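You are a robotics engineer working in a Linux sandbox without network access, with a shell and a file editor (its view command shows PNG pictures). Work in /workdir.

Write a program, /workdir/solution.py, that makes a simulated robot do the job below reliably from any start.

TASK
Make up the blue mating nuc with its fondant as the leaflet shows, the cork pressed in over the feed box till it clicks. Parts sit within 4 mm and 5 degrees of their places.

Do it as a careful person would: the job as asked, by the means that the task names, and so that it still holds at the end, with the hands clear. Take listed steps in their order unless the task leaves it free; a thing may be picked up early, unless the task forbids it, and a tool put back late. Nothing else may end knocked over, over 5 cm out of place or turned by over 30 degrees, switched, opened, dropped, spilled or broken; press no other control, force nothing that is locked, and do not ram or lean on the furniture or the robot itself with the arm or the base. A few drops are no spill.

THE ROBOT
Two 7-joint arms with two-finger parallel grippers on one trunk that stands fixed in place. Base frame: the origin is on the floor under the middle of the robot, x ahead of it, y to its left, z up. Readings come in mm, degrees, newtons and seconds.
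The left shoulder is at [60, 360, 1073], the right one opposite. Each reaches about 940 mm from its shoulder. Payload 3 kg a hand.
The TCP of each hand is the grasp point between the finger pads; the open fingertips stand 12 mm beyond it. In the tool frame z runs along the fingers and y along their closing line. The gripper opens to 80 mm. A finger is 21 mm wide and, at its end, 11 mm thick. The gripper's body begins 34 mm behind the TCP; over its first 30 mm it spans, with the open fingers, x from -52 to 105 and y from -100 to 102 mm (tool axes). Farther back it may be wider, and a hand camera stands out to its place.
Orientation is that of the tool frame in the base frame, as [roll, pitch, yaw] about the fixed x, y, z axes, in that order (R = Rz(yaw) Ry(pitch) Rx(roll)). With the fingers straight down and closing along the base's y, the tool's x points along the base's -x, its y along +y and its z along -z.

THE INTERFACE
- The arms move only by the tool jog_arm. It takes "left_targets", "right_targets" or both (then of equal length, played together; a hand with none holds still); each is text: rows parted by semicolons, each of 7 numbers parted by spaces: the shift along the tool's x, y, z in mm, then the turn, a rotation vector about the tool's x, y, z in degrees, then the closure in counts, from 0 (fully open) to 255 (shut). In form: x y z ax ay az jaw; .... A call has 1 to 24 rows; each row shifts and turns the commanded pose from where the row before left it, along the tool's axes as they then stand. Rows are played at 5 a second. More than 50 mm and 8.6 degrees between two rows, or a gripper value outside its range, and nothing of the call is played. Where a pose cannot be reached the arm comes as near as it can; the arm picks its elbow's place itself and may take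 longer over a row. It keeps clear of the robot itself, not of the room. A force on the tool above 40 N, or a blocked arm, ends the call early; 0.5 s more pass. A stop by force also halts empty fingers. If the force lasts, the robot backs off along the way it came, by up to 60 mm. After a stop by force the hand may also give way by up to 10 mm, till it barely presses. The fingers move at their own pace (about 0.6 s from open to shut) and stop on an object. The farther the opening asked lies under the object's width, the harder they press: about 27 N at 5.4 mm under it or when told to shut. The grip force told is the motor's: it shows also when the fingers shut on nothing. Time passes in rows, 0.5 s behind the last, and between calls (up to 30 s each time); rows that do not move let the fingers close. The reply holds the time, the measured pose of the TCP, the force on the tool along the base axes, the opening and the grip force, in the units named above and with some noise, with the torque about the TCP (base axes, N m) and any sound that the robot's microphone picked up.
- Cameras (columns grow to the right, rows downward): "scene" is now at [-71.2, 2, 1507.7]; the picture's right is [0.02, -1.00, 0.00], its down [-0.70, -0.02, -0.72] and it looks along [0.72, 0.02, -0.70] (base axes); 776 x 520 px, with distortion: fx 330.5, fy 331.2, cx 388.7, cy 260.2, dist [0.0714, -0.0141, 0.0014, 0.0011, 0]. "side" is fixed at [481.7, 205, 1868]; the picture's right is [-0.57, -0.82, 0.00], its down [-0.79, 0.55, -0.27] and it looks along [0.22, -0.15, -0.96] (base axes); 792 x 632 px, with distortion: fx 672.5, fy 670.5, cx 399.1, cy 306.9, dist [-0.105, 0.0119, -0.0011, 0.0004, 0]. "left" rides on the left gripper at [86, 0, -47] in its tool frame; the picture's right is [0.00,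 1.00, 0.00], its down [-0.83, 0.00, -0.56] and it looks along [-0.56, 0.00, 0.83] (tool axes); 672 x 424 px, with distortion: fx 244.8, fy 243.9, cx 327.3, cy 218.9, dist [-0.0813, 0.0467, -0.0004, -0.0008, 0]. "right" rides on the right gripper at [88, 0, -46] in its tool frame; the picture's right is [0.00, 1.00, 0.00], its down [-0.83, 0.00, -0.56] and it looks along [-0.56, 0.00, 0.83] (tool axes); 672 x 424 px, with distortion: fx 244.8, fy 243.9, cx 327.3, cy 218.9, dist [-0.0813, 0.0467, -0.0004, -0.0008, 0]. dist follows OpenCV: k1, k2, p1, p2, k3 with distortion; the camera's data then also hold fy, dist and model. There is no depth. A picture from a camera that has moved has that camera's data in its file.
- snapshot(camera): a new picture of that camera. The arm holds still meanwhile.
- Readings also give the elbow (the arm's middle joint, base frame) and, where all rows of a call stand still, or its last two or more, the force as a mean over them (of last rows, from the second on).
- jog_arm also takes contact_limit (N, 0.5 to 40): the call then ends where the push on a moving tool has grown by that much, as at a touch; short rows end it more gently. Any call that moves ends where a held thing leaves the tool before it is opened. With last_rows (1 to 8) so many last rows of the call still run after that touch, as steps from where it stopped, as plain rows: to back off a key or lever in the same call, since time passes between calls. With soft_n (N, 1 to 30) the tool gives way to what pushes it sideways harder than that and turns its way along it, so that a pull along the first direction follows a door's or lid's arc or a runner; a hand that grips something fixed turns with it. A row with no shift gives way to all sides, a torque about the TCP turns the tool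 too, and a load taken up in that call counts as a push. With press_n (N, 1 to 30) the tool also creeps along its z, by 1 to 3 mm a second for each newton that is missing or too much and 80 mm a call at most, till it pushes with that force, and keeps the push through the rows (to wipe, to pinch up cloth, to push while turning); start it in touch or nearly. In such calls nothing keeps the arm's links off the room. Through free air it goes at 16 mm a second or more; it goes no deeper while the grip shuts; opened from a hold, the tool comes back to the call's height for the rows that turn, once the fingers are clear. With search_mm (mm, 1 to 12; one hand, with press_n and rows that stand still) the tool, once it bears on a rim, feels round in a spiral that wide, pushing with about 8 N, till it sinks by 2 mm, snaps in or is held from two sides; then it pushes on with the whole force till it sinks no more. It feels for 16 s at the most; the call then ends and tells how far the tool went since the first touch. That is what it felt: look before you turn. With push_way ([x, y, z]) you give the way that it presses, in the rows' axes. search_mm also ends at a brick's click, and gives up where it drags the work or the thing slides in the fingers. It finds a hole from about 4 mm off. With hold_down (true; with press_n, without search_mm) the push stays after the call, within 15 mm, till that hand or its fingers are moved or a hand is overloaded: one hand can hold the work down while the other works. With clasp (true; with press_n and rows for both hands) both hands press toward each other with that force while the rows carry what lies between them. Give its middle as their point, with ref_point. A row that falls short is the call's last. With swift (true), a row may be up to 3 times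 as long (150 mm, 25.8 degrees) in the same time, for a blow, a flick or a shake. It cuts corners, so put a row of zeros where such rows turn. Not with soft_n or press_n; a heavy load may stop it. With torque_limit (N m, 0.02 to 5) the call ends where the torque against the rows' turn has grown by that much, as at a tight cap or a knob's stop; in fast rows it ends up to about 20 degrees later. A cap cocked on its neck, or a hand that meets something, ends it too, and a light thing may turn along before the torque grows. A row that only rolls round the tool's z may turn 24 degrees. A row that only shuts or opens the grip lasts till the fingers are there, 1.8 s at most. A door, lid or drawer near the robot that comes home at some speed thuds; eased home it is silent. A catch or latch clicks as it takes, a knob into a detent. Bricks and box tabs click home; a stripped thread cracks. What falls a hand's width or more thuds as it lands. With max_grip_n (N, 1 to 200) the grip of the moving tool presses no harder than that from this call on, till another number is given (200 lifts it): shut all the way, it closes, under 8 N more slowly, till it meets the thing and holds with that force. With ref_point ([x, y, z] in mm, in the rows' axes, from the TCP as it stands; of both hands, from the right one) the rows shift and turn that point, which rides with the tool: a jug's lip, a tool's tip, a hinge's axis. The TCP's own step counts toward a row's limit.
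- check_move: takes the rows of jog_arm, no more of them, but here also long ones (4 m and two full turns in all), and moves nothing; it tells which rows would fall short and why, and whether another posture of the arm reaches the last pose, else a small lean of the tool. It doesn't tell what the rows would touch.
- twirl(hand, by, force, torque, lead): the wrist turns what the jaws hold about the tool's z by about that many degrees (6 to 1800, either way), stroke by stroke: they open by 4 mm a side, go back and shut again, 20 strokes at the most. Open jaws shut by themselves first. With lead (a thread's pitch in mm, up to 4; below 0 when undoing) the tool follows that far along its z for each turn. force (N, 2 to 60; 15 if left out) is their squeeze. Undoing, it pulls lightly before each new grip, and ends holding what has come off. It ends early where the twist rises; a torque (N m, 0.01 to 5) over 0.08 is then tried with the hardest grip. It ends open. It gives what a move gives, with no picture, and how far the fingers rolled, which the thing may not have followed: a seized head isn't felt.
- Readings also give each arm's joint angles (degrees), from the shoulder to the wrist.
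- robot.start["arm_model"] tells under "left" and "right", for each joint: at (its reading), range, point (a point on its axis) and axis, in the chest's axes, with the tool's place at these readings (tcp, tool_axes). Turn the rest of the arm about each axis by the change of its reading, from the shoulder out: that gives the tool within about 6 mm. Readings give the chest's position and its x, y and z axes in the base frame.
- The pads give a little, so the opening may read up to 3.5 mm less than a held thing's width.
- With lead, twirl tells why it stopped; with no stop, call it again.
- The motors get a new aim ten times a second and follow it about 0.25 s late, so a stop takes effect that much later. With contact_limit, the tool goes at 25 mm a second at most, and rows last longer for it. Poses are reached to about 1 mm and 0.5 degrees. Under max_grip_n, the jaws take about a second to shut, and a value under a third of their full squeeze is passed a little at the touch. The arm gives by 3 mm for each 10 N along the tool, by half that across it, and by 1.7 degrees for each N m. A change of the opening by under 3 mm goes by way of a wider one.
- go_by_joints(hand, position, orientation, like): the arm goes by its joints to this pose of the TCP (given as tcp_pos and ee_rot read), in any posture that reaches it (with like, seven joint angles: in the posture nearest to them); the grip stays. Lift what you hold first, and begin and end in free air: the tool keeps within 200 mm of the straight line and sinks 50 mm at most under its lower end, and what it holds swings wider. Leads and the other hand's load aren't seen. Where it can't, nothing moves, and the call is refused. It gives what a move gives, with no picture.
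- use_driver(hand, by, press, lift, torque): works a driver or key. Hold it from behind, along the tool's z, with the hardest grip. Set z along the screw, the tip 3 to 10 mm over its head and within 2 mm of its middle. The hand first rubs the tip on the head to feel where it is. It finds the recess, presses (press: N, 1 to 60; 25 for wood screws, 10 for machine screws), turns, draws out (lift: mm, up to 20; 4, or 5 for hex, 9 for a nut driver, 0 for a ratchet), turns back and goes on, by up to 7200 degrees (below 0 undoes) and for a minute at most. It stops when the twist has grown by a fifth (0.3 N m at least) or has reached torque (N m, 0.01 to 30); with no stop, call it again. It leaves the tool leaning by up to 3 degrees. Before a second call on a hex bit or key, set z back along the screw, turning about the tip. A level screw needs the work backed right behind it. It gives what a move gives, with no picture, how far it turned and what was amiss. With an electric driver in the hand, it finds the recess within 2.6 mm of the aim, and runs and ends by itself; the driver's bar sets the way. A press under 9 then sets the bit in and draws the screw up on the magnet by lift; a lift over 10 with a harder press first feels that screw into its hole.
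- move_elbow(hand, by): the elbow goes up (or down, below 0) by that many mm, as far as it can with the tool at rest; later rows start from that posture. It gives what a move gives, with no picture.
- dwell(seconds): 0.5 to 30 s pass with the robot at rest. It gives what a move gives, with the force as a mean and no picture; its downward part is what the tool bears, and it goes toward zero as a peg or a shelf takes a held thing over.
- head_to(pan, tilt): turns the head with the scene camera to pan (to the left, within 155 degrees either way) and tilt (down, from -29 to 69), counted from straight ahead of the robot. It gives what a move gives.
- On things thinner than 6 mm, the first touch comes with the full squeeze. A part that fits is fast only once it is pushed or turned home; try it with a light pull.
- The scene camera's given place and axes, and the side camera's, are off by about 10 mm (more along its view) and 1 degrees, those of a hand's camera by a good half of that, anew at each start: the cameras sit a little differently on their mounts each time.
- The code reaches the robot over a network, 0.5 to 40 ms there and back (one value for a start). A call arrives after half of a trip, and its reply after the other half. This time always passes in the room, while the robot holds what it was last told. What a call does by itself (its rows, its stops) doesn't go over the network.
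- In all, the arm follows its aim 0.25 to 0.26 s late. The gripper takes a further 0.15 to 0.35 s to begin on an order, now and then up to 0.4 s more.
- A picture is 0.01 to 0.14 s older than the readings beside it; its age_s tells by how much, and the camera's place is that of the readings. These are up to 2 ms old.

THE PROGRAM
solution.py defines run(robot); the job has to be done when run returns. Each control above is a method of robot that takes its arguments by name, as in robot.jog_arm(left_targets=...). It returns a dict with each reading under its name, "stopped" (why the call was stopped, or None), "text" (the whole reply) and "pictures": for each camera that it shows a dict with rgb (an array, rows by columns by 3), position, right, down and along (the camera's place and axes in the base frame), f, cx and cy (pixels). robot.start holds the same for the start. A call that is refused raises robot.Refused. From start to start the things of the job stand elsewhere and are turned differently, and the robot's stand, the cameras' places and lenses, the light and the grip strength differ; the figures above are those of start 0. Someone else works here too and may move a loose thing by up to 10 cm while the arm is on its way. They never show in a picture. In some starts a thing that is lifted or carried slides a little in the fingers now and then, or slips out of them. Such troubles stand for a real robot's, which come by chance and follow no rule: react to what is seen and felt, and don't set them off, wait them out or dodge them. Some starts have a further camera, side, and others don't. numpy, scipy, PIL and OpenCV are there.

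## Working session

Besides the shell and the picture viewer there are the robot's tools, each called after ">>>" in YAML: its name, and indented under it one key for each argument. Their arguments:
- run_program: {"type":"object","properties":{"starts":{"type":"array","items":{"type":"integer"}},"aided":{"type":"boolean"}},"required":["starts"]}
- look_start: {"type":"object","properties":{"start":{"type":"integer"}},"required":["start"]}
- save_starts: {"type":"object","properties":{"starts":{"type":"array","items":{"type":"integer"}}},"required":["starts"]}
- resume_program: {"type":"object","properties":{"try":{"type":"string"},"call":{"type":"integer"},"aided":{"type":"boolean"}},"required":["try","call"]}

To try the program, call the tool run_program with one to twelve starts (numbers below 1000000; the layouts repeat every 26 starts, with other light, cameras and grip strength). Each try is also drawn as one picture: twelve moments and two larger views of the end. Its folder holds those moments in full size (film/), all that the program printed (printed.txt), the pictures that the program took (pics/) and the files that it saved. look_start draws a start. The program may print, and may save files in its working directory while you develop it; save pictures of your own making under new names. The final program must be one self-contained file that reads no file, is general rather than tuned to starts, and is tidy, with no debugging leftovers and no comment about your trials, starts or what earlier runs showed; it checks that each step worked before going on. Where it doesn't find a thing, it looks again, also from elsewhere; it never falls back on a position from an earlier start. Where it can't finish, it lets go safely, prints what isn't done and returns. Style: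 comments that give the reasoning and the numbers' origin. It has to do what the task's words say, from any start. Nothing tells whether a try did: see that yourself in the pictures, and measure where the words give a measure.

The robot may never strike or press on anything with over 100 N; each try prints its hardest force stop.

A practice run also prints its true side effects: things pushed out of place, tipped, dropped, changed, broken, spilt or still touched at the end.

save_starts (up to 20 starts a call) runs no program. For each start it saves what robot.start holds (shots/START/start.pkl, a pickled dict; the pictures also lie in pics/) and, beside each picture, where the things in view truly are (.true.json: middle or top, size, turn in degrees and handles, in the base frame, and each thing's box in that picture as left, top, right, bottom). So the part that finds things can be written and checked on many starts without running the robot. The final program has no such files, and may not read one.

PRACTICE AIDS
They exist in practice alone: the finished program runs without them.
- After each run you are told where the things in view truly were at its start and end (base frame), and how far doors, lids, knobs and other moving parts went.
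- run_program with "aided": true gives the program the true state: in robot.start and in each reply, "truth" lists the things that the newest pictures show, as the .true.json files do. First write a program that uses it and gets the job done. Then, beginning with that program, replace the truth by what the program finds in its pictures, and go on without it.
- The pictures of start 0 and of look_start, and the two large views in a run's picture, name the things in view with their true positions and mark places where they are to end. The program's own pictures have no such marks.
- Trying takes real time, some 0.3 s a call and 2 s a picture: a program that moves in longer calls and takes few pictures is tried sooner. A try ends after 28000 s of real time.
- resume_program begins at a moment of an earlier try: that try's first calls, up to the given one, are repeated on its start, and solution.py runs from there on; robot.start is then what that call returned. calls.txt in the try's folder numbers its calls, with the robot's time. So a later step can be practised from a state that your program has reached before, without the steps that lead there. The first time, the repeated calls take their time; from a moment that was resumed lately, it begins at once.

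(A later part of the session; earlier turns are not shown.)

```bash
cd /workdir; cat dev/p4_robot.py dev/p5_find.py
```

```text
# ---------------------------------------------------------------------------
# The arms
# ---------------------------------------------------------------------------
# The hand camera in the tool frame, from the robot's data sheet.
CAMERA = shift(87, 0, -47) @ turn(y=-34.25) @ turn(z=90)


class Trouble(Exception):
    """A step did not go as planned."""


def tool(point, yaw, lean=0.0):
    """Tool pose with the fingers down, then tipped toward the camera's side. At yaw 0 the camera is nearest the robot."""
    return shift(*point) @ turn(z=yaw) @ DOWN @ turn(y=lean)


def camera_at(eye, yaw, lean):
    """Tool pose that puts the camera at eye. It looks straight down at a lean of 34 degrees."""
    pose = tool([0, 0, 0], yaw, lean)
    return shift(*(eye - apply(pose, CAMERA[:3, 3]))) @ pose


@functools.cache
def hand_boxes(width):
    """Fingers, body and camera of a hand in its tool frame (data sheet; the fingers thicken upward)."""
    half = width / 2
    finger = [box(10.5, (half, half + thick), heights)
              for thick, heights in ((12, (4, TIP)), (16, (-6, 4)), (21, (-20, -6)), (27, (-34, -20)))]
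    body = [box(25, 102, (-46, -34)), box((-43, 38), 72, (-46, -38)), box(33, 102, (-46, -38)),
            box((-53, 49), 72, (-100, -45)), box(41, 102, (-100, -45)),
            box((72, 105), 18, (-70, -44)), box((0, 95), 15, (-110, -60)), box(55, 55, (-210, -100))]
    return np.array(finger + [np.sort(b * [1, -1, 1], 0) for b in finger] + body)


HAND = corners(hand_boxes(80))


class Rig:
    """The robot with its latest readings."""

    def __init__(self, robot):
        self.robot, self.last = robot, robot.start
        self.left, self.right = Arm(self, "left", 1), Arm(self, "right", -1)
        self.left.other, self.right.other = self.right, self.left
        self.arms = self.left, self.right
        self.clicks = 0

    def nearest(self, pose):
        return min(self.arms, key=lambda arm: norm((arm.pose - pose)[:3, 3]))

    def jog(self, **arguments):
        """Play rows; False if they were stopped."""
        self.last = self.robot.jog_arm(**arguments)
        self.clicks += any(sound in str(self.last.get("heard")) for sound in ("click", "snap"))
        heard(self.last, arguments)  # dev
        return not self.last["stopped"]


class Arm:
    def __init__(self, rig, side, sign):
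        self.rig, self.side, self.sign = rig, side, sign
        self.shoulder = np.array([60.0, 360.0 * sign, 1073.0])
        self.camera = Camera()
        self.aim = self.pose  # rows count from the commanded pose, so it is tracked here
        self.opening = 80.0  # as commanded; 0 squeezes

    def reading(self, name):
        return self.rig.last[f"{self.side}_{name}"]

    @property
    def pose(self):
        pose = shift(*self.reading("tcp_pos"))
        pose[:3, :3] = Rotation.from_euler("xyz", self.reading("ee_rot"), degrees=True).as_matrix()
        return pose

    @property
    def width(self):
        return self.reading("gripper_width")

    @property
    def holding(self):
        """Shut on nothing the fingers read 0, on the thinnest part 1.4."""
        return self.opening == 0 and self.width > 0.7

    def wrist(self, poses):
        """The yaw at which the wrist is in the middle of its 328 degrees, and how far the poses are turned from it."""
        away = poses[..., :3, 3] - self.shoulder
        bearing = np.arctan2(away[..., 1], away[..., 0])
        # Tipping the hand sideways takes 1.1 times that angle out of the wrist's turn (fitted to the joint readings).
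        sideways = np.arcsin(poses[..., 1, 2] * np.cos(bearing) - poses[..., 0, 2] * np.sin(bearing))
        centre = np.degrees(bearing - 1.1 * sideways) - 45 * self.sign
        yaw = np.degrees(np.arctan2(-poses[..., 1, 0] - poses[..., 0, 1], poses[..., 1, 1] - poses[..., 0, 0]))
        return centre, wrap(yaw - centre)

    def wrist_point(self, poses):
        """The last joint's axis is met 207 behind the TCP, and the wrist lies 88 beside that point (arm_model)."""
        ahead = poses[..., :3, 2]
        flange = poses[..., :3, 3] - 207 * ahead
        inward = self.shoulder - flange
        inward = inward - (inward * ahead).sum(-1, keepdims=True) * ahead
        return flange + 88 * inward / np.linalg.norm(inward, axis=-1, keepdims=True)

    def forearm(self, pose):
        """The wrist's housing and the forearm's end as (pose, boxes); the forearm rises toward the elbow."""
        wrist = self.wrist_point(pose)
        way = self.shoulder + 100 * UP - wrist
        return shift(*wrist), np.array([box(60, 60, 66) + way * along / norm(way) for along in (0, 110)])

    def strain(self, poses):
        """0 for a pose within easy reach, a few points near the arm's limits, infinite beyond them.

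        The straight arm spans 719 from shoulder to wrist. Only high over the bench is there room to hold the hand level.
        """
        stretch = np.linalg.norm(self.wrist_point(poses) - self.shoulder, axis=-1)
        roll = np.abs(self.wrist(poses)[1])
        beyond = (stretch > 712) | (roll > 155) | (poses[..., 2, 2] > np.where(poses[..., 2, 3] > TABLE + 280, 0.3, -0.45))
        return np.where(beyond, np.inf, np.maximum(0, stretch - 680) / 6 + np.maximum(0, roll - 120) / 12)

    def drawn_in(self, pose, reach):
        """The pose, moved level toward the shoulder till it is within reach of it."""
        away = (pose[:3, 3] - self.shoulder) * [1, 1, 0]
        return shift(*-away * max(0.0, 1 - reach / norm(away))) @ pose

    def eased(self, pose):
        """The pose, drawn in till the arm reaches it with ease."""
        return min((self.drawn_in(pose, reach) for reach in range(900, 500, -15)), key=lambda near: max(2, self.strain(near)))

    def tidy_elbow(self):
        """Raise an elbow that hangs sideways while the upper arm leans back: reaching out so would turn the shoulder over."""
        for _ in range(2):
            lean, twist = self.reading("joint angles")[1:3]
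            if lean < 0 and abs(twist) > 30:
                self.rig.last = self.rig.robot.move_elbow(hand=self.side, by=400)
                self.aim = self.pose
                log("  elbow", np.round(self.reading("joint angles")))  # dev

    def coordinates(self, pose):
        """Position, tilt from straight down, and yaw counted the way round that the wrist can turn."""
        yaw = sum(self.wrist(pose))
        # The tilt turns along with the yaw, which keeps a held thing upright all the way.
        return np.r_[pose[:3, 3], six_of(turn(z=-yaw) @ pose @ DOWN)[3:5], yaw]

    def path(self, goals, step):
        """Poses from the present aim through the goals, within the limits of a row (50 mm, 8.6 degrees)."""
        poses = [self.aim]
        for goal in goals:
            a, b = self.coordinates(poses[-1]), self.coordinates(goal)
            count = int(np.ceil(max(norm((b - a)[:3]) / step, norm((b - a)[3:]) / 8) - 1e-6))
            poses += [shift(*v[:3]) @ turn(z=v[5]) @ turn(*v[3:5]) @ DOWN for v in np.linspace(a, b, count + 1)[1:]]
        return poses

    def go(self, *goals, step=45.0, rest=1, **options):
        """Move through the goals and stand still for rest rows. False if the move was stopped."""
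        poses = self.path(goals, step)
        poses += poses[-1:] * rest
        jaw = round(255 * (1 - self.opening / 80))
        rows = [" ".join(f"{v:.3f}" for v in six_of(inverse(a) @ b)) + f" {jaw}" for a, b in zip(poses, poses[1:])]
        through = all(self.rig.jog(**{f"{self.side}_targets": ";".join(rows[first:first + 24])}, **options)
                      for first in range(0, len(rows), 24))
        if not through:  # dev
            log("  STOP", self.side, self.rig.last["stopped"].split(";")[0][11:70], self.pose[:3, 3], "goal", poses[-1][:3, 3], self.reading("ft_force"))  # dev
        # A stop, a push by force or a row out of reach leaves the commanded pose about where the tool is.
        as_told = through and "press_n" not in options and "out of reach" not in self.rig.last["text"]
        self.aim = poses[-1] if as_told else self.pose
        return through

    def shift_to(self, goal, point=(0, 0, 0), **options):
        """Move by what the readings say is left till a point of the tool is where goal puts it.

        The arm wanders up to 3 mm from its aim, but slowly, so over a short way this is exact to its 1 mm steps.
        """
        aim = shift(*(apply(self.aim, point) + apply(goal, point) - apply(self.pose, point)))
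        aim[:3, :3] = goal[:3, :3]
        return self.go(aim @ shift(*-np.array(point, float)), **options)

    def settle(self, goal, point=(0, 0, 0), slack=(0.7, 0.7, 0.7), axes=np.eye(3)):
        """Correct till that point is within slack along the axes, or as near as a few tries get."""
        for _ in range(6):
            miss = (apply(goal, point) - apply(self.pose, point)) @ axes
            if np.all(np.abs(miss) <= slack):
                break
            self.shift_to(goal, point, rest=2)
        if _ > 2:  # dev
            log("  settle", _, miss, six_of(self.pose @ inverse(goal))[3:])  # dev
        if norm(miss) > 4:
            raise Trouble("the arm does not get there")

    def set_opening(self, opening):
        self.opening = opening
        self.go(rest=2)

    def snapshot(self):
        picture = self.rig.robot.snapshot(camera=self.side)["pictures"][self.side]
        # Of its own hand the camera sees only the fingers and the front of the body.
        screens = [(self.pose, hand_boxes(self.width)[:9]), (self.other.pose, hand_boxes(self.other.width))]
        view = View(picture, self.camera, screens)
        # The TCP's reading places the camera more truly than the picture's own data do.
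        view.told[:3, 3] = self.pose[:3, 3] + view.told[:3, :3] @ CAMERA[:3, :3].T @ CAMERA[:3, 3]
        return view
# ---------------------------------------------------------------------------
# Finding the things
# ---------------------------------------------------------------------------
BENCH = (760.0, 0.0), (260.0, 720.0)  # middle and half size of the part of the bench that the arms reach
SEEN = 0.5  # the credit from which a thing counts as seen; true fits get 0.65 to 1


def berth_at(thing, pose, holder_pose):
    """The berth in which the thing stands if it and its holder have these poses, or None."""
    if holder_pose is not None:
        for berth in holder_pose @ np.array(thing.berths):
            if np.all(np.abs(apply(inverse(berth), pose[:3, 3])) < [20, 25, 5]) and abs(berth[:3, 0] @ pose[:3, 0]) > 0.95:
                return berth
    return None


def berth_of(thing, pose):
    return berth_at(thing, pose, thing.holder.pose) if thing.holder else None


def best_fit(kit, thing, views, poses, coarse=None):
    """The best of these rough poses once fitted, and its credit. coarse is a view to fit them to first."""
    riders = [rider for rider in kit.known if rider.rides_on(thing)]
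    strangers = kit.around(thing, thing.holder, *riders, *(held for held in kit.things if held.holder is thing))

    def clashes(pose, slack):
        return any(gap(pose, thing.shape.boxes, *other) < -slack for other in strangers)

    best = None, 0.0
    for pose in poses:
        # Two things cannot be in one place, give or take the error of a rough and of a fitted pose.
        if not clashes(pose, 8):
            others = kit.around(thing, *riders)
            others += [(pose @ inverse(thing.pose) @ rider.pose, rider.shape.boxes) for rider in riders]
            if (berth := berth_of(thing, pose)) is not None:
                pose = fit_in_berth(views, thing, berth, others)
            else:
                pose = fit_resting(views, thing, fit_resting([coarse], thing, pose, others) if coarse else pose, others)
            # The dark holders are hard to see, but each part that stands in one of their berths speaks for them.
            tenants = sum(berth_at(held, held.pose, pose) is not None for held in kit.known if held.holder is thing)
            worth = credit(views, thing, pose, others) + 0.15 * tenants
            if worth > best[1] and not clashes(pose, 3):
                best = pose, worth
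    return best


def hints(kit, thing):
    """Where a thing may be, going by its holder or by what it holds."""
    if thing.holder and thing.holder.pose is not None:
        return [thing.holder.pose @ berth for berth in thing.berths]
    for held in kit.known:
        if held.holder is thing and not held.placed:
            # Before its holder is known, a plate may be placed 10 mm off across its slot, and a frame along its bar.
            doubt = np.eye(3)[0 if held.shape.thin else 1]
            return [upright(held.pose) @ shift(*off * doubt) @ inverse(berth) for off in (0, 8, -8) for berth in held.berths]
    return []


def find(kit, thing, views, last):
    """Look for a thing in the views: where it was last, where others suggest, then all over the bench."""
    best = None, 0.0
    for poses in ([] if last is None else [upright(last)], hints(kit, thing)):
        best = max(best, best_fit(kit, thing, views, poses), key=lambda fit: fit[1])
        if best[1] > SEEN + 0.1:
            return best
    alike = [other for other in kit.known if other.colour == thing.colour and other is not thing]
    rest = shift(z=TABLE + (thing.berths[0][2, 3] if thing.berths else 0))
    for view in views:
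        poses = proposals(view, view.without(view.tint(thing.colour), alike), thing, rest, *BENCH, 7)
        best = max(best, best_fit(kit, thing, views, poses, view), key=lambda fit: fit[1])
        if best[1] > 0.85:
            break
    return best


def in_place(kit, thing, views, trust=0.0):
    """Fit a thing afresh where it is believed to be; False if the views do not show it there.

    A shift of less than trust mm is put down to the views, and the thing keeps its pose.
    """
    others = kit.around(thing)
    pose = fit_resting(views, thing, thing.pose, others)
    worth = credit(views, thing, pose, others)
    log("  see", thing.name, six_of(inverse(thing.pose) @ pose)[[0, 1, 5]], round(worth, 2))  # dev
    if worth < SEEN - 0.1:
        return False
    if norm((pose - thing.pose)[:3, 3]) >= trust:
        kit.relocate(thing, pose)
    return True


def shifted(kit, thing, view):
    """Whether the thing fits better somewhere along its own sides, where most of its edges would still line up."""
    others = kit.around(thing, thing.holder)
    for axis in (0, 1):
        pose = sweep([view], thing.shape, thing.pose, thing.pose, {axis: span(110, 2)}, 1.5, others)
        if norm((pose - thing.pose)[:3, 3]) > 6:
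            worths = [credit([view], thing, p, others) for p in (thing.pose, fit_resting([view], thing, pose, others))]
            log("  shifted?", thing.name, six_of(inverse(thing.pose) @ pose)[:2], np.round(100 * np.array(worths)))  # dev
            if worths[1] > worths[0]:
                return True
    return False


def gone(kit, thing, view):
    """Whether the view shows a good part of the thing's place, and bare bench there rather than its colour."""
    core = apply(thing.pose, thing.shape.core)
    core = core[view.sees(core, kit.around(thing))]
    own, bare = (view.values(view.tint(colour), core).sum() for colour in (thing.colour, GREY))
    return len(core) > len(thing.shape.core) / 2 and own < 0.4 * len(core) < bare


def pose_near_seat(kit, thing, seat, play, views):
    """Where a part has come to rest that was let go over its seat, and the credit of that pose.

    If it went down, it lies level within play mm of the seat; caught on a rim it stands clearly higher.
    """
    others, fits = kit.around(thing), []
    if thing.shape.thin:
        views = [view for view in views if abs(apply(inverse(seat), view.pose[:3, 3])[0]) > 50]  # edge-on, a plate tells nothing
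    for rise in (0, 5) if thing.shape is CORK else (0, 11, 18, 26):
        level, reach = raised(seat, rise), 9 if rise else play
        swing = np.degrees(2 * play / norm(thing.shape.size[:2])) if thing.presses and not rise else 0
        ranges = {0: span(reach, 1.5), 1: span(reach, 1.5), 5: np.unique(np.linspace(-swing, swing, 9))}
        first = sweep(views, thing.shape, level, level, ranges, 1.2, others)
        sigma = [2, 2, 2.5, 3, 3, 2] if rise else [min(2, play / 2)] * 2 + [0.3, 0.3, 0.3, 2]
        pose = refine(views, thing.shape, first, first @ shift(z=thing.shape.size[2]), sigma, others)
        if not rise and thing.shape.thin:
            fits.append((pose, support(views, thing.shape, pose, others)))  # down in its slot it shows hardly any colour
        elif not rise or (pose - seat)[2, 3] > min(7, rise - 1):
            fits.append((pose, credit(views, thing, pose, others)))
    log("  fits", np.array([100 * fit[1] for fit in fits]).astype(int))  # dev
    # The other fits have more freedom, so they must do clearly better.
    return max(fits, key=lambda fit: fit[1] + 0.2 * (fit is fits[0]))


def pose_in_hand(kit, thing, tool_pose, grip, views):
    """How a part hangs in the fingers. Between flat pads it can only slide and swivel."""
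    shape, others = thing.shape, kit.around(thing)
    guess, pads = tool_pose @ inverse(grip.hold), tool_pose @ shift(z=TIP - 8)
    slid = sweep(views, shape, guess, guess, {2: span(10.5, 1.5) - 7.5}, 1.2, others)
    if shape is CORK:
        # Its round edges tell too little for more than the slide downward.
        pose = refine(views, shape, guess, guess, [0.2, 0.2, 6, 0, 0, 0], others, first=slid)
        log(" held", six_of(inverse(guess) @ pose), round(credit(views, thing, pose, others), 2))  # dev
        return pose
    # The pads lie flat on a plate while they hold 12 mm of it; on less, or on a narrow bar, they can rock.
    depth = shape.size[2] - apply(inverse(slid) @ tool_pose, [0, 0, TIP])[2]
    tilt = 0 if shape.thin and depth > 12 else 2
    wide = sweep(views, shape, guess, pads, {0: span(9, 3), 2: span(12, 3) + 6, 4: span(12, 2)}, 2.5, others)
    fits = []
    for first in (slid, wide):
        first = sweep(views, shape, first, pads, {0: span(2, 1), 2: span(2, 1), 3: span(tilt, 1), 4: span(2, 1)}, 1.2, others)
        pose = refine(views, shape, guess, pads, [6, 0.7, 6, tilt, 6, 0.3 + tilt / 3], others, first=first)
        fits.append((pose, credit(views, thing, pose, others)))
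    # Sliding down is the likelier, so the freer fit must do clearly better.
    pose, worth = max(fits, key=lambda fit: fit[1] + 0.05 * (fit is fits[0]))
    log(" held", six_of(inverse(pads) @ pose @ inverse(guess) @ pads), round(worth, 2))  # dev
    return pose
```

```bash
cd /workdir; cat dev/p5b_fallen.py dev/p6_plan.py
```

```text
# ---------------------------------------------------------------------------
# Finding a part that has fallen and may lie any way up
# ---------------------------------------------------------------------------
CELL = 6.0  # of the grid in which the views are laid over each other
SQUARE = poses_of(Rotation.create_group("O"))  # the 24 ways to turn a cube


def confusable(one, two):
    """Whether two colours overlap."""
    a, b = np.reshape(one, (-1, 1, 3, 2)), np.reshape(two, (1, -1, 3, 2))
    return (np.maximum(a[..., 0], b[..., 0]) < np.minimum(a[..., 1], b[..., 1])).all(2).any()


def likelihood(kit, thing, views):
    """A grid round where the thing went astray, and how far the views agree that it fills each point (-1 to 1)."""
    # Parts bounce up to about 250 mm. The leaflet stands beyond 970, where no hand reaches anyway.
    axes = np.arange(500, 970, CELL), thing.astray[1] + span(330, CELL), TABLE + np.arange(1.5, 230, CELL)
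    grid = np.stack(np.meshgrid(*axes, indexing="ij"), -1)
    points, others = grid.reshape(-1, 3), kit.around(thing)
    alike = [other for other in kit.known if other is not thing and confusable(thing.colour, other.colour)]
    pro, contra = np.zeros((2, len(points)))
    for view in views:
        tint = cv2.morphologyEx(view.tint(thing.colour), cv2.MORPH_CLOSE, np.ones((5, 5)))  # fills the plates' slits
        seen = view.sees(points, others)
        # In front of a known thing of like colour, the colour tells little.
        pro[seen] += view.values(0.8 * view.without(tint, alike) + 0.2 * tint, points[seen])
        contra[seen] += 1 - view.values(tint, points[seen])
    return grid, ((pro - contra - 0.2) / (pro + contra + 1)).reshape(grid.shape[:3])


def flatness(poses):
    """1 for a thing that lies level on one of its sides, fading out by 15 degrees."""
    return np.abs(poses[..., 2, :3]).max(-1) ** 60


def climb(shape, poses, score, steps, dice):
    """Shake each pose by ever smaller steps (mm), keeping what scores better. The best come first."""
    middle, worth = shift(*shape.middle), score(poses)
    for step in steps:
        turns, shifts = dice.normal(0, step, (2, len(poses), 3))
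        tried = poses @ middle @ poses_of(Rotation.from_rotvec(turns * 2.5 / norm(shape.size)), shifts) @ inverse(middle)
        new = score(tried)
        poses, worth = np.where((new > worth)[:, None, None], tried, poses), np.maximum(new, worth)
    return poses[np.argsort(-worth)]


def distinct(shape, poses, apart, count):
    """The first poses that do not fill the same space as an earlier one, to within that distance."""
    chosen, places = [], apply_all(poses, corners([shape.bounds]))
    while len(poses) and len(chosen) < count:
        chosen.append(poses[0])
        far = np.linalg.norm(places[:, :, None] - places[0], axis=3).min(2).max(1) > apart
        poses, places = poses[far], places[far]
    return np.array(chosen)


def rough_poses(kit, thing, views):
    """Draw random poses to the thing's colour and then to its edges, and give the best."""
    shape, dice = thing.shape, np.random.default_rng(len(views))
    grid, values = likelihood(kit, thing, views)
    if not len(likely := grid[values > 0.1]):
        return
    values = np.pad(values, 1, constant_values=-1)
    shell = shape.middle + np.array([way for way in itertools.product((-1, 0, 1), repeat=3) if any(way)]) * (shape.size / 2 + 10)

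    def lookup(places):
        cell = np.clip(((places - grid[0, 0, 0]) / CELL + 1.5).astype(int), 0, np.array(values.shape) - 1)
        return values[cell[..., 0], cell[..., 1], cell[..., 2]]

    def colour(poses):
        """The colour has to fill the thing and end round it; and what has fallen lies low, and mostly flat."""
        inside, outside = apply_all(poses, shape.core[:60]), apply_all(poses, shell)
        rest = flatness(poses) / 10 - (inside[..., 2].mean(1) - TABLE) / 500
        return lookup(inside).mean(1) - np.maximum(lookup(outside), 0).mean(1) + rest

    def edges(blur):
        few = np.linspace(0, len(shape.points) - 1, 70).astype(int)
        grains = [(view, view.grain(blur) + directions(view.tint(thing.colour), blur) / 2) for view in views]
        return lambda poses: colour(poses) / 2 + np.mean([view.agreement(shape, few, poses, grain) for view, grain in grains], 0)

    flat = poses_of(Rotation.from_euler("z", dice.uniform(0, 7, (6000, 1)))) @ dice.choice(SQUARE, 6000)
    poses = np.concatenate([flat, poses_of(Rotation.from_quat(dice.normal(size=(6000, 4))))])
    poses[:, :3, 3] = dice.choice(likely, 12000) - np.einsum("nij,nj->ni", poses[:, :3, :3], dice.choice(shape.core, 12000))
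    poses = climb(shape, poses, colour, [12] * 4, dice)[:2000]
    poses = distinct(shape, climb(shape, poses, colour, np.linspace(10, 2, 50), dice), 12, 200)
    poses = distinct(shape, climb(shape, poses, edges(4.0), np.linspace(5, 1, 40), dice), 8, 5)
    # A thing fills about the same space turned over or end for end, so each is tried those ways too.
    flips = SQUARE[np.abs(np.abs(SQUARE[:, :3, :3]) @ shape.size - shape.size).max(1) < 35]
    flips, fine = shift(*shape.middle) @ flips @ shift(*-shape.middle), edges(1.5)
    for pose in poses:
        yield from climb(shape, pose @ flips, fine, np.linspace(3, 0.5, 60), dice)[:4]


def find_fallen(kit, thing, views):
    """The pose of a thing that is astray, and its credit."""
    shape, others, fits = thing.shape, kit.around(thing), [(0.0, None, 0.0)]
    for pose in rough_poses(kit, thing, views):
        pose = refine(views, shape, pose, pose @ shift(*shape.middle), [4] * 6, others, (4, 3, 2, 1.5, 1.5))
        core = apply(pose, shape.core)
        buried = sum(other.shape.contains(apply(inverse(other.pose), core)) for other in kit.known if other is not thing)
        if np.mean(buried + (core[:, 2] < TABLE - 3)) < 0.15:
            worth = credit(views, thing, pose, others)
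            # Where the views leave a doubt, lying level is likelier than not, and right way up than upside down.
            rank = worth + support(views, shape, pose, others) + flatness(pose) / 8 + pose[2, 2] / 50
            # Of the turns that leave it the same, the one whose sides stand upright suits the fingers.
            fits.append((rank, min(pose @ thing.twins, key=lambda twin: abs(twin[2, 1])), worth))
    return max(fits, key=lambda fit: fit[0])[1:]
# ---------------------------------------------------------------------------
# Choosing a hand and a grip
# ---------------------------------------------------------------------------
BENCH_TOP = (np.eye(4), np.array([box((500, 1200), 1000, (0, TABLE))]))
RELEASE = 7.0  # how far the fingers open to let go


def room(pose, boxes, obstacles):
    """Clearance between a set of boxes and the obstacles."""
    near = [obstacle for obstacle in obstacles if obstacle is BENCH_TOP or norm(obstacle[0][:2, 3] - pose[:2, 3]) < 380]
    return min([gap(pose, boxes, *obstacle) for obstacle in near], default=np.inf)


def headroom(pose, boxes, obstacles, margin=1.5):
    """How far the boxes have to be raised to keep that margin from the obstacles."""
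    rise = 0.0
    while (short := margin - room(raised(pose, rise), boxes, obstacles)) > 0.05:
        rise += max(short, 0.7)
    return max(rise, TABLE + margin - apply(pose, corners(boxes))[:, 2].min())


class Plan:
    """Which arm takes a thing by which grip, how far its fingers open for it, and which way round it is put down.

    hold is the thing's pose in the tool frame; origin is the pose to which it is put back if need be.
    """

    def __init__(self, thing, arm, grip, twin, opening, price):
        self.thing, self.arm, self.grip, self.twin, self.opening, self.price = thing, arm, grip, twin, opening, price
        self.hold, self.origin = inverse(grip.hold), None


class Planner:
    """Plans moves of one thing from one pose, by one of the arms and grips given."""

    def __init__(self, arms, kit, thing, start, grips, obstacles=()):
        self.arms, self.thing, self.start, self.grips = arms, thing, start, grips
        self.others, self.cruise = [*kit.around(thing), *obstacles], kit.cruise
        self.holds = np.array([grip.hold for grip in grips])
        takes = start @ np.array([grip.take for grip in grips])
        self.prices = np.array([grip.price for grip in grips]) + [self.strain(arm, takes, start) for arm in arms]
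        self.rooms = {}

    def strain(self, arm, tools, pose):
        """The strain both down there and with the thing lifted to cruising height."""
        lift = max(0.0, self.cruise - apply(pose, corners([self.thing.shape.bounds]))[:, 2].min())
        return np.maximum(arm.strain(tools), arm.strain(raised(tools, lift)))

    def access(self, grip):
        """The clearance of the open hand as it takes the thing, and the opening that gives the most."""
        if grip not in self.rooms:
            take, options = self.start @ grip.take, [(0, 0)]
            for margin in (8, 6, 4):
                opening = min(80, grip.width + 2 * margin)
                hand = hand_boxes(opening)
                # To pick up what lies flat, the fingertips have to touch the bench.
                touch = 0 if self.thing.astray is None else 2.5
                if gap(take, hand, *BENCH_TOP) + touch > 0.9 and gap(take, hand, self.start, self.thing.shape.boxes) > 0.9:
                    options.append((min(room(take, hand, self.others), margin + 1), opening))
                    if options[-1][0] > margin - 1 or options[-1][0] < -4:
                        break
            self.rooms[grip] = max(options)
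        return self.rooms[grip]

    def takes(self):
        """All ways to pick the thing up, about the cheapest first."""
        for a, g in ranked(self.prices):
            arm, grip = self.arms[a], self.grips[g]
            clear, opening = self.access(grip)
            if clear > 2.5 and forearm_free(arm, self.start @ grip.take, self.others):
                yield Plan(self.thing, arm, grip, np.eye(4), opening, self.prices[a, g] + (9 - clear) / 2)

    def to(self, seat, limit=np.inf):
        """The cheapest plan that takes the thing to that seat, or None if there is none under the limit.

        The price adds up strain on the arm, tight clearance, and the fall left when the fingers cannot follow it down.
        """
        puts = seat @ self.thing.twins[:, None] @ self.holds
        prices = self.prices[:, None] + [self.strain(arm, puts, seat) for arm in self.arms]
        best = None
        for a, t, g in ranked(prices):
            if prices[a, t, g] >= limit:
                break
            arm, grip = self.arms[a], self.grips[g]
            clear, opening = self.access(grip)
            price = prices[a, t, g] + (9 - clear) / 2
            if clear > 2.5 and price < limit:
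                fall = headroom(puts[t, g], hand_boxes(grip.width + RELEASE), self.others)
                ends = self.start @ grip.take, raised(puts[t, g], fall)
                if price + fall / 4 < limit and all(forearm_free(arm, end, self.others) for end in ends):
                    limit = price + fall / 4
                    best = Plan(self.thing, arm, grip, self.thing.twins[t], opening, limit)
        return best


def ranked(prices):
    """The indices of the finite prices, from the lowest up."""
    return zip(*np.unravel_index(np.argsort(prices, axis=None)[:np.isfinite(prices).sum()], prices.shape))


def meetings(kit, giver):
    """Poses in which to hold a thing out to the other hand, the most comfortable first.

    The giver's fingers and the thing's own downward way, along which the taker comes, meet from left and right.
    """
    hold, down = giver.grip.hold, -UP
    apart = hold[:3, 2] - down
    between = (hold[:3, 3] + giver.thing.shape.middle + UP * giver.thing.shape.size[2] / 2) / 2
    # High enough for the thing, or a level wrist, to clear everything.
    height = kit.cruise + max(150, np.linalg.norm(corners([giver.thing.shape.bounds]) - between, axis=1).max())
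    level = np.eye(4)
    level[:3, :3] = Rotation.align_vectors([0, -giver.arm.sign, 0], apart + 1e-6)[0].as_matrix()
    poses = np.array([shift(600, 0, height) @ turn(y=angle) @ level @ shift(*-between) for angle in range(0, 360, 20)])
    # Hands that point down and a little forward leave the wrists the most play.
    prices = giver.arm.strain(poses @ hold) - 3 * poses[:, :3, :3] @ (hold[:3, 2] + down) @ [0.4, 0, -0.9]
    return [poses[k] for k, in ranked(prices)]


def plan_taking_over(kit, giver, pose, seat):
    """How the other hand takes a thing that the giver holds out at that pose, and puts it on the seat."""
    thing = giver.thing
    hand = pose @ giver.grip.hold, hand_boxes(giver.grip.width + RELEASE)
    grips = [grip for grip in thing.grips if gap(pose @ grip.take, hand_boxes(min(80, grip.width + 12)), *hand) > 5]
    return Planner([giver.arm.other], kit, thing, pose, grips, [hand]).to(seat) if grips else None


def plan_handover(kit, planner, seat):
    """The giver's plan and the pose in which it holds the thing out, if there is one: the best of the first few that work."""
    def options():
        for giver in itertools.islice(planner.takes(), 400):
            for pose in meetings(kit, giver)[:3]:
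                if taker := plan_taking_over(kit, giver, pose, seat):
                    yield giver.price + taker.price, giver, pose
                    break

    return min(itertools.islice(options(), 8), key=lambda option: option[0], default=(0,))[1:]


def forearm_free(arm, pose, obstacles):
    return room(*arm.forearm(pose), [*obstacles, BENCH_TOP]) > 3


def plan_slide(arms, kit, thing, goal):
    """The arm and the press with which to slide a thing to goal, or None."""
    others = kit.around(thing)
    options = [(press.price + max(arm.strain(raised(pose @ press.take, rise)) for pose in (thing.pose, goal) for rise in (0, 130))
                + norm((arm.pose - goal)[:3, 3]) / 200, arm, press) for arm in arms for press in thing.presses]
    for price, arm, press in sorted(options, key=lambda option: option[0]):
        if price < np.inf and all(room(pose @ press.take, hand_boxes(press.width), others) > 1.5
                                  and forearm_free(arm, pose @ press.take, others) for pose in (thing.pose, goal)):
            return arm, press
    return None


def free_places(kit, thing, views):
    """Poses on bare bench with 25 mm of room round them, the nearest to the thing first."""
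    others, outline = kit.around(thing), [thing.shape.bounds]
    spots = [np.array(spot) for spot in itertools.product(range(600, 860, 50), range(-600, 601, 50))]
    for spot in sorted(spots, key=lambda spot: norm(spot - thing.pose[:2, 3])):
        for yaw in range(0, 360, 45):
            pose = shift(*spot, TABLE) @ turn(z=yaw)
            low, high = (extreme(apply(pose, corners(outline)), 0) for extreme in (np.min, np.max))
            floor = np.array(list(itertools.product(*(cells(low[k] - 25, high[k] + 25, 12) for k in (0, 1)), [TABLE])))
            # What the kit's own things hide from the cameras is known to be bare; the rest must look it.
            bare = np.concatenate([view.values(view.tint(GREY), floor)[view.sees(floor, kit.around())] for view in views])
            if room(pose, np.array(outline), others) > 25 and len(bare) > len(floor) / 4 and bare.mean() > 0.93:
                yield pose
```

```bash
cd /workdir; sed -n 1,330p dev/p7_job.py
```

```text
# ---------------------------------------------------------------------------
# The job
# ---------------------------------------------------------------------------
class Step:
    """A part and its seat in the frame of its host.

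    mouths are the heights over the seat at which it enters an opening, and play is how far from
    the seat it can come to rest. It is let go over the point beside the seat that is given as entry,
    and the opened fingers leave by way of parting; both are in the axes of the seat.
    """

    def __init__(self, thing, host, local, mouths, play=1.5, entry=(0, 0), parting=(0, 0)):
        self.thing, self.host, self.local, self.mouths, self.play = thing, host, local, mouths, play
        self.aside, self.parting = shift(*entry), np.array(parting)

    @property
    def seat(self):
        return self.host.pose @ self.local

    @property
    def entry(self):
        return self.seat @ self.aside

    @property
    def goal(self):
        """The seat, the way round that the part lies."""
        return self.thing.nearest_twin(self.seat, self.thing.pose)

    def miss(self):
        """How far the worst corner of the part is from its place."""
        points = corners([self.thing.shape.bounds])
        return np.linalg.norm(apply(self.thing.pose, points) - apply(self.goal, points), axis=1).max()

    def within_sliding(self):
        """Whether the part lies level on its seat, or so near it that the fingertips can slide it there."""
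        off = six_of(inverse(self.goal) @ self.thing.pose)
        return abs(off[2]) < 3.5 and norm(off[3:5]) < 4 and abs(off[5]) < 20 and norm(off[:2]) < (55 if self.thing.presses else 4)

    def fulfilled(self):
        """Whether the part sits within the 4 mm and 5 degrees that the task allows, less a margin for the cameras."""
        middle = shift(*self.thing.shape.middle)
        off = six_of(inverse(self.goal @ middle) @ self.thing.pose @ middle)
        return norm(off[:3]) < 3.6 and (norm(off[3:]) < 4.5 or self.thing.shape is CORK)


def parking(thing, local, **details):
    """The step that puts a plate or a frame into one of its berths."""
    return Step(thing, thing.holder, local, [thing.holder.shape.size[2] - local[2, 3]], **details)


class Job:
    def __init__(self, robot):
        self.rig, self.kit = Rig(robot), Kit()
        self.survey = []  # the latest pictures of the whole bench
        self.fresh = False  # whether nothing has been moved since they were taken
        self.shunned = set()  # grips that have failed
        self.held = None  # the plan of the part that is in a hand
        self.doubts = {}  # what to report about parts that are in place but perhaps not quite right

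    # -- Moving about --------------------------------------------------------
    def travel(self, arm, goal, load=np.zeros((0, 3)), make_way=True):
        """Go to goal over the top of everything; load are the corners of a held thing in the tool frame."""
        outline = np.vstack([HAND, load])
        # The forearms lead back to their own shoulders, so the arms are clear while the hands keep their order along y.
        mine = arm.sign * goal[1, 3] - np.linalg.norm((outline @ goal[:3, :3].T)[:, :2], axis=1).max()
        if make_way and mine < (arm.sign * apply(arm.other.pose, HAND)[:, 1]).max() + 50:
            self.stand_aside(arm.other)

        # A load that is turned over on the way may hang lower there than at either end.
        hang = min((load @ pose[2, :3]).min(initial=0) for pose in arm.path([goal], 45))

        def aloft(pose):
            return raised(pose, max(0.0, self.kit.cruise - pose[2, 3] - min(hang, (HAND @ pose[2, :3]).min())))

        for _ in range(2):
            if norm((arm.aim - arm.pose)[:3, 3]) > 3:
                arm.aim = arm.pose  # each push leaves the two apart by what the arm gave
            way = [aloft(arm.aim), aloft(goal), goal]
            if norm((arm.coordinates(arm.aim) - arm.coordinates(goal))[3:]) > 30:
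                # Far out there is no reach to spare for turning the hand, so it turns nearer in.
                way[1:1] = [arm.drawn_in(end, 720) for end in way[:2]]
            if not arm.go(*way, rest=2):
                raise Trouble("the part slipped out" if len(load) and not arm.holding else "the arm was stopped")
            log("  at", arm.side, self.rig.last["time"], arm.coordinates(goal).round(), np.round(arm.reading("joint angles")))  # dev
            arm.tidy_elbow()
            off = six_of(inverse(goal) @ arm.pose)
            if norm(off[:3]) < 10 and norm(off[3:]) < 4:
                return
            log("  short", off, arm.reading("joint angles"))  # dev
            # The shoulder may have run into its stop, from which it is freed close in.
            arm.go(arm.drawn_in(aloft(arm.aim), 480), rest=2)
            arm.tidy_elbow()
        raise Trouble("the arm does not get there")

    def stand_aside(self, arm):
        self.travel(arm, tool([620, 660 * arm.sign, 1060], -90 * arm.sign), make_way=False)

    def look_from(self, arm, eye, yaw, lean):
        self.travel(arm, arm.eased(camera_at(np.array(eye, float), yaw, lean)))
        return arm.snapshot()

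    def watch(self, arm, step):
        """Put the arm's camera beside the seat, low enough to see under the hand that works there."""
        seat = step.seat
        yaw = heading(self.kit.nuc.pose) + (0 if arm.sign > 0 else 180)
        back = -turn(z=yaw)[:3, 0]
        # The watching fingers reach 105 mm ahead of their camera; that leaves 85 between the hands.
        eye = seat[:3, 3] + back * (190 + max(100, ((apply(arm.other.pose, HAND) - seat[:3, 3]) @ back).max()))
        eye[2] = max(seat[2, 3] + step.mouths[0] + step.thing.shape.size[2] + 45, self.kit.cruise + 60)
        self.travel(arm, arm.eased(camera_at(eye, yaw, -30)), make_way=False)

    # -- Taking stock --------------------------------------------------------
    def overview(self):
        """From 460 mm up, a picture in front of each shoulder shows all of the bench within reach."""
        return [self.look_from(arm, [700, 280 * arm.sign, TABLE + 460], 180, 34) for arm in self.rig.arms]

    def other_views(self):
        """Nearer pictures, from places that see past whatever hid a thing from the overview."""
        for (x, y, lean), arm in itertools.product(((600, 120, 25), (780, 400, 34), (600, 480, 25), (780, 100, 34)), self.rig.arms):
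            yield self.look_from(arm, [x, y * arm.sign, TABLE + 360], 180, lean)

    def views_round(self, arm, point):
        """Three pictures of a place from 300 mm over the bench, or 180 over a high place, each from another side."""
        x, y, z = point[0], point[1], max(TABLE + 300, point[2] + 180)
        self.stand_aside(arm.other)
        return [self.look_from(arm, [x + 40, y, z], 180, 25),
                self.look_from(arm, [x, y + 80 * arm.sign, z], -90 * arm.sign, 0),
                self.look_from(arm, [x - 80, y, z], 0, 0)]

    def calibrate(self):
        """Find the nuc, and measure on it how the cameras sit."""
        nuc = self.kit.nuc
        self.survey = self.overview()
        for view in self.survey:
            view.camera.grey = view.bench_colour()
        for view in itertools.chain(self.survey, self.other_views()):
            # Before this the edges are a few pixels off, so a lower credit has to do.
            pose, worth = find(self.kit, nuc, [view], None)
            log("nuc", pose is not None and six_of(pose), round(worth, 2))  # dev
            if worth > 0.4:
                close = [view for arm in self.rig.arms for view in self.views_round(arm, pose[:3, 3])]
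                pose = calibrate(close, NUC, pose)
                log("cal", six_of(pose), [six_of(a.camera.error) for a in self.rig.arms], min(support([v], NUC, pose) for v in close))  # dev
                if min(support([view], NUC, pose) for view in close) > 0.6:
                    nuc.pose = pose
                    return
        raise Trouble("the nuc is not to be seen")

    def take_stock(self):
        """Find in the survey everything that is not yet built in."""
        kit = self.kit
        last = {thing: thing.pose for thing in kit.things if not thing.placed}
        for thing in kit.things[1:]:
            if not thing.placed:
                thing.pose = thing.base = None
        for thing, pose in last.items():
            if thing.astray is None and not self.seek(thing, self.survey, pose) and not thing.grips and pose is not None:
                thing.pose = pose  # hidden as it may be, it is still in the way
        self.fresh = True
        show("stock", self.survey, kit, kit.nuc)  # dev

    def resurvey(self):
        self.survey = self.overview()
        self.take_stock()

    def seek(self, thing, views, last=None):
        kit = self.kit
        pose, worth = find(kit, thing, views, last)
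        log("  found", thing.name, pose is not None and six_of(pose)[[0, 1, 5]], round(worth, 2))  # dev
        if worth > SEEN:
            kit.relocate(thing, pose)
        for held in kit.known:
            if held.base is None and (berth := berth_of(held, held.pose)) is not None:
                held.base = held.holder
                if held is not thing:
                    held.pose = fit_in_berth(views, held, berth, kit.around(held))
        return worth > SEEN

    def search(self, *things):
        """Look from elsewhere for those of the things that the survey did not show."""
        views = self.other_views()
        while missing := [thing for thing in things if thing.pose is None]:
            if (view := next(views, None)) is None:
                raise Trouble(f"the {missing[0].name} is not to be seen")
            for thing in missing:
                self.seek(thing, [view])

    def track_down(self, step):
        """Find a part that is astray: look from all round at the likeliest place, till close views bear it out."""
        kit, thing, views, looked = self.kit, step.thing, list(self.survey), []
        for _ in range(4):
            thing.pose, worth = find_fallen(kit, thing, views)
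            log("  fallen", thing.pose is not None and (apply(thing.pose, thing.shape.middle), thing.pose[2, :3] * 100), round(worth, 2))  # dev
            if looked:
                # A part that fell into its seat shows too little there for that search.
                pose, seated = pose_near_seat(kit, thing, step.entry, step.play, views[2:])
                if seated > max(worth, 0.4) and np.any(tints(views, thing, pose, kit.around(thing)) > 0.5):
                    thing.pose, worth = pose, seated
            place = thing.astray
            if worth > 0.4:
                outline = apply(thing.pose, corners([thing.shape.bounds]))
                place = np.r_[outline.mean(0)[:2], outline[:, 2].max()]
                if worth > SEEN - 0.05 and any(norm((place - spot)[:2]) < 90 for spot in looked):
                    show("fallen", views, kit, thing)  # dev
                    if step.within_sliding():
                        thing.base, thing.astray = step.host, None
                    return
            looked.append(place)
            views += self.views_round(self.rig.arms[int(place[1] < 0)], place)
        thing.pose = None
        raise Trouble(f"the {thing.name} is not to be seen")

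    # -- Taking a part -------------------------------------------------------
    def stance(self, thing):
        """The pose in which a thing is gripped: the fingers straighten a plate that leans in its slot."""
        return upright(thing.pose) if thing.base is self.kit.block else thing.pose

    def planner(self, thing, start=None):
        """A planner for the thing as it lies, or as it would stand upright at start."""
        grips = thing.grips + (thing.spare_grips if start is None and thing.astray is not None else [])
        start = self.stance(thing) if start is None else start
        return Planner(self.rig.arms, self.kit, thing, start, [grip for grip in grips if grip not in self.shunned])

    def confirm(self, thing, view):
        """Check in a close view that a thing and its neighbours are where they were, and note its exact pose."""
        kit = self.kit
        # The hand that takes a plate sees it edge-on, so there the block has to tell.
        anchor = kit.block if thing.base is kit.block else thing
        show("take", [view], kit, thing)  # dev
        if thing.astray is not None:
            if gone(kit, thing, view):  # one view would not place it better than those from all round
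                raise Trouble(f"the {thing.name} is not where it was")
        elif not in_place(kit, anchor, [view]) or shifted(kit, anchor, view):
            self.seek(anchor, [view])  # a close view may tell more than the next survey
            raise Trouble(f"the {anchor.name} is not where it was")
        for other in kit.known:
            if not self.fresh and other.base is None and norm((other.pose - thing.pose)[:2, 3]) < 300 and gone(kit, other, view):
                raise Trouble(f"the {other.name} is not where it was")

    def approach(self, arm, thing, grip):
        """Bring the hand to 45 mm over a grip on the thing, looking from cruising height and from there."""
        def standoff():
            across = (self.stance(thing) @ grip.hold)[:3, 1]
            way = UP - across * across[2]  # along the faces that it pinches, which slant on a thing that leans
            return shift(*45 * way / norm(way)) @ self.stance(thing) @ grip.take

        self.travel(arm, raised(standoff(), max(5, self.kit.cruise - thing.pose[2, 3] - 45)))
        self.confirm(thing, arm.snapshot())
        if not arm.go(standoff(), step=25, rest=2):
            raise Trouble("the arm was stopped")
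        self.confirm(thing, arm.snapshot())
        self.fresh = False

    def grasp(self, plan, pose):
        """Feel in from close by and shut the fingers on a thing that has that pose."""
        arm, goal = plan.arm, pose @ plan.grip.take
        if arm.shift_to(goal, step=5, contact_limit=5):
            arm.settle(goal)
        elif (goal - arm.pose)[:3, 3] @ goal[:3, 2] > 3:
            raise Trouble("the fingers met something")
        arm.set_opening(0)
        log(" grip", arm.width, plan.grip.width, arm.reading("grasp_force"), arm.reading("ft_force"))  # dev
        # The pads give by up to 3.5 mm; a grip that has yet to swing in line reads wider.
        if not arm.holding or not -4 < arm.width - plan.grip.width < 5:
            raise Trouble("the fingers missed it")

    def take(self, plan):
        thing, arm = plan.thing, plan.arm
        log(" plan", arm.side, arm.coordinates(self.stance(thing) @ plan.grip.take), "open", plan.opening, "price", round(plan.price, 1))  # dev
        arm.opening = plan.opening
        self.approach(arm, thing, plan.grip)
        plan.origin = self.stance(thing)
        self.shunned.add(plan.grip)
        self.grasp(plan, plan.origin)
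        self.held, thing.pose, thing.base = plan, None, None
        if not (arm.go(raised(arm.aim, 30), step=10) and arm.holding):
            raise Trouble("it did not come up")
        self.shunned.discard(plan.grip)

    def hand_over(self, giver, pose, step):
        """Pick a part up as it lies and hold it out to the other hand, which takes it by its top. Gives that hand's plan."""
        kit, thing, arm = self.kit, giver.thing, giver.arm.other
        places = list(itertools.islice(free_places(kit, thing, self.survey), 40)) or [upright(thing.pose)]
        self.take(giver)
        self.stand_aside(arm)
        self.carry(giver, pose)
        for measured in (False, True):
            if not (taker := plan_taking_over(kit, giver, pose, step.entry)):
                raise Trouble(f"the other hand does not get at the {thing.name}")
            arm.opening = taker.opening
            log(" taker", arm.side, arm.coordinates(pose @ taker.grip.take), "price", round(taker.price, 1))  # dev
            self.travel(arm, pose @ taker.grip.take @ shift(z=-150), make_way=False)
            if not giver.arm.holding:
                raise Trouble("the part slipped out")
            if not measured:
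                views = [giver.arm.snapshot(), arm.snapshot()]
                pose = pose_in_hand(kit, thing, giver.arm.pose, giver.grip, views)
                giver.grip = Grip(giver.grip.take, inverse(pose) @ giver.arm.pose, giver.grip.width, 0)
                thing.pose = pose; show("pass", views, kit, thing); thing.pose = None  # dev
        try:
            arm.go(pose @ taker.grip.take @ shift(z=-35), step=25, rest=2)
            self.grasp(taker, pose)
            taker.origin = min(places, key=lambda place: arm.strain(place @ taker.grip.hold))
            self.held, arm = taker, giver.arm
        finally:
            # Whichever hand is not to keep it lets go and draws straight back.
            arm.set_opening(min(80, arm.width + RELEASE))
            arm.go(arm.aim @ shift(z=-160), step=25, rest=2)
        return taker

    def slide(self, thing, goal, arm, press):
        """Drag a thing to goal with the fingertips pressed on it: the rubber holds it better than its floor does."""
        log(" slide", arm.side, six_of(inverse(thing.pose) @ goal)[[0, 1, 5]], arm.coordinates(thing.pose @ press.take))  # dev
        arm.opening = press.width
        touch = thing.pose @ press.take
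        self.travel(arm, raised(touch, 30))
        arm.settle(raised(touch, 12))
        if arm.go(raised(arm.aim, -18), step=1.5, contact_limit=2):
            raise Trouble(f"the {thing.name} is not where it was")
        # The bench holds nearly as well as the rubber, which creeps there unless it presses hard and moves briskly.
        force, pace = (7, 1.3) if thing.placed else (14, 12)
        push = {"press_n": force, "push_way": list(-arm.aim[2, :3])}
        arm.go(rest=4, **push)
        end = upright(goal) @ inverse(upright(thing.pose)) @ arm.aim
        end[2, 3] = arm.aim[2, 3]
        arm.go(end, step=pace, rest=3, **push)
        arm.go(raised(arm.aim, 8), step=4, rest=0)
        arm.go(raised(arm.aim, 60), step=20, rest=2)
        self.kit.relocate(thing, goal)
        self.fresh = False
```

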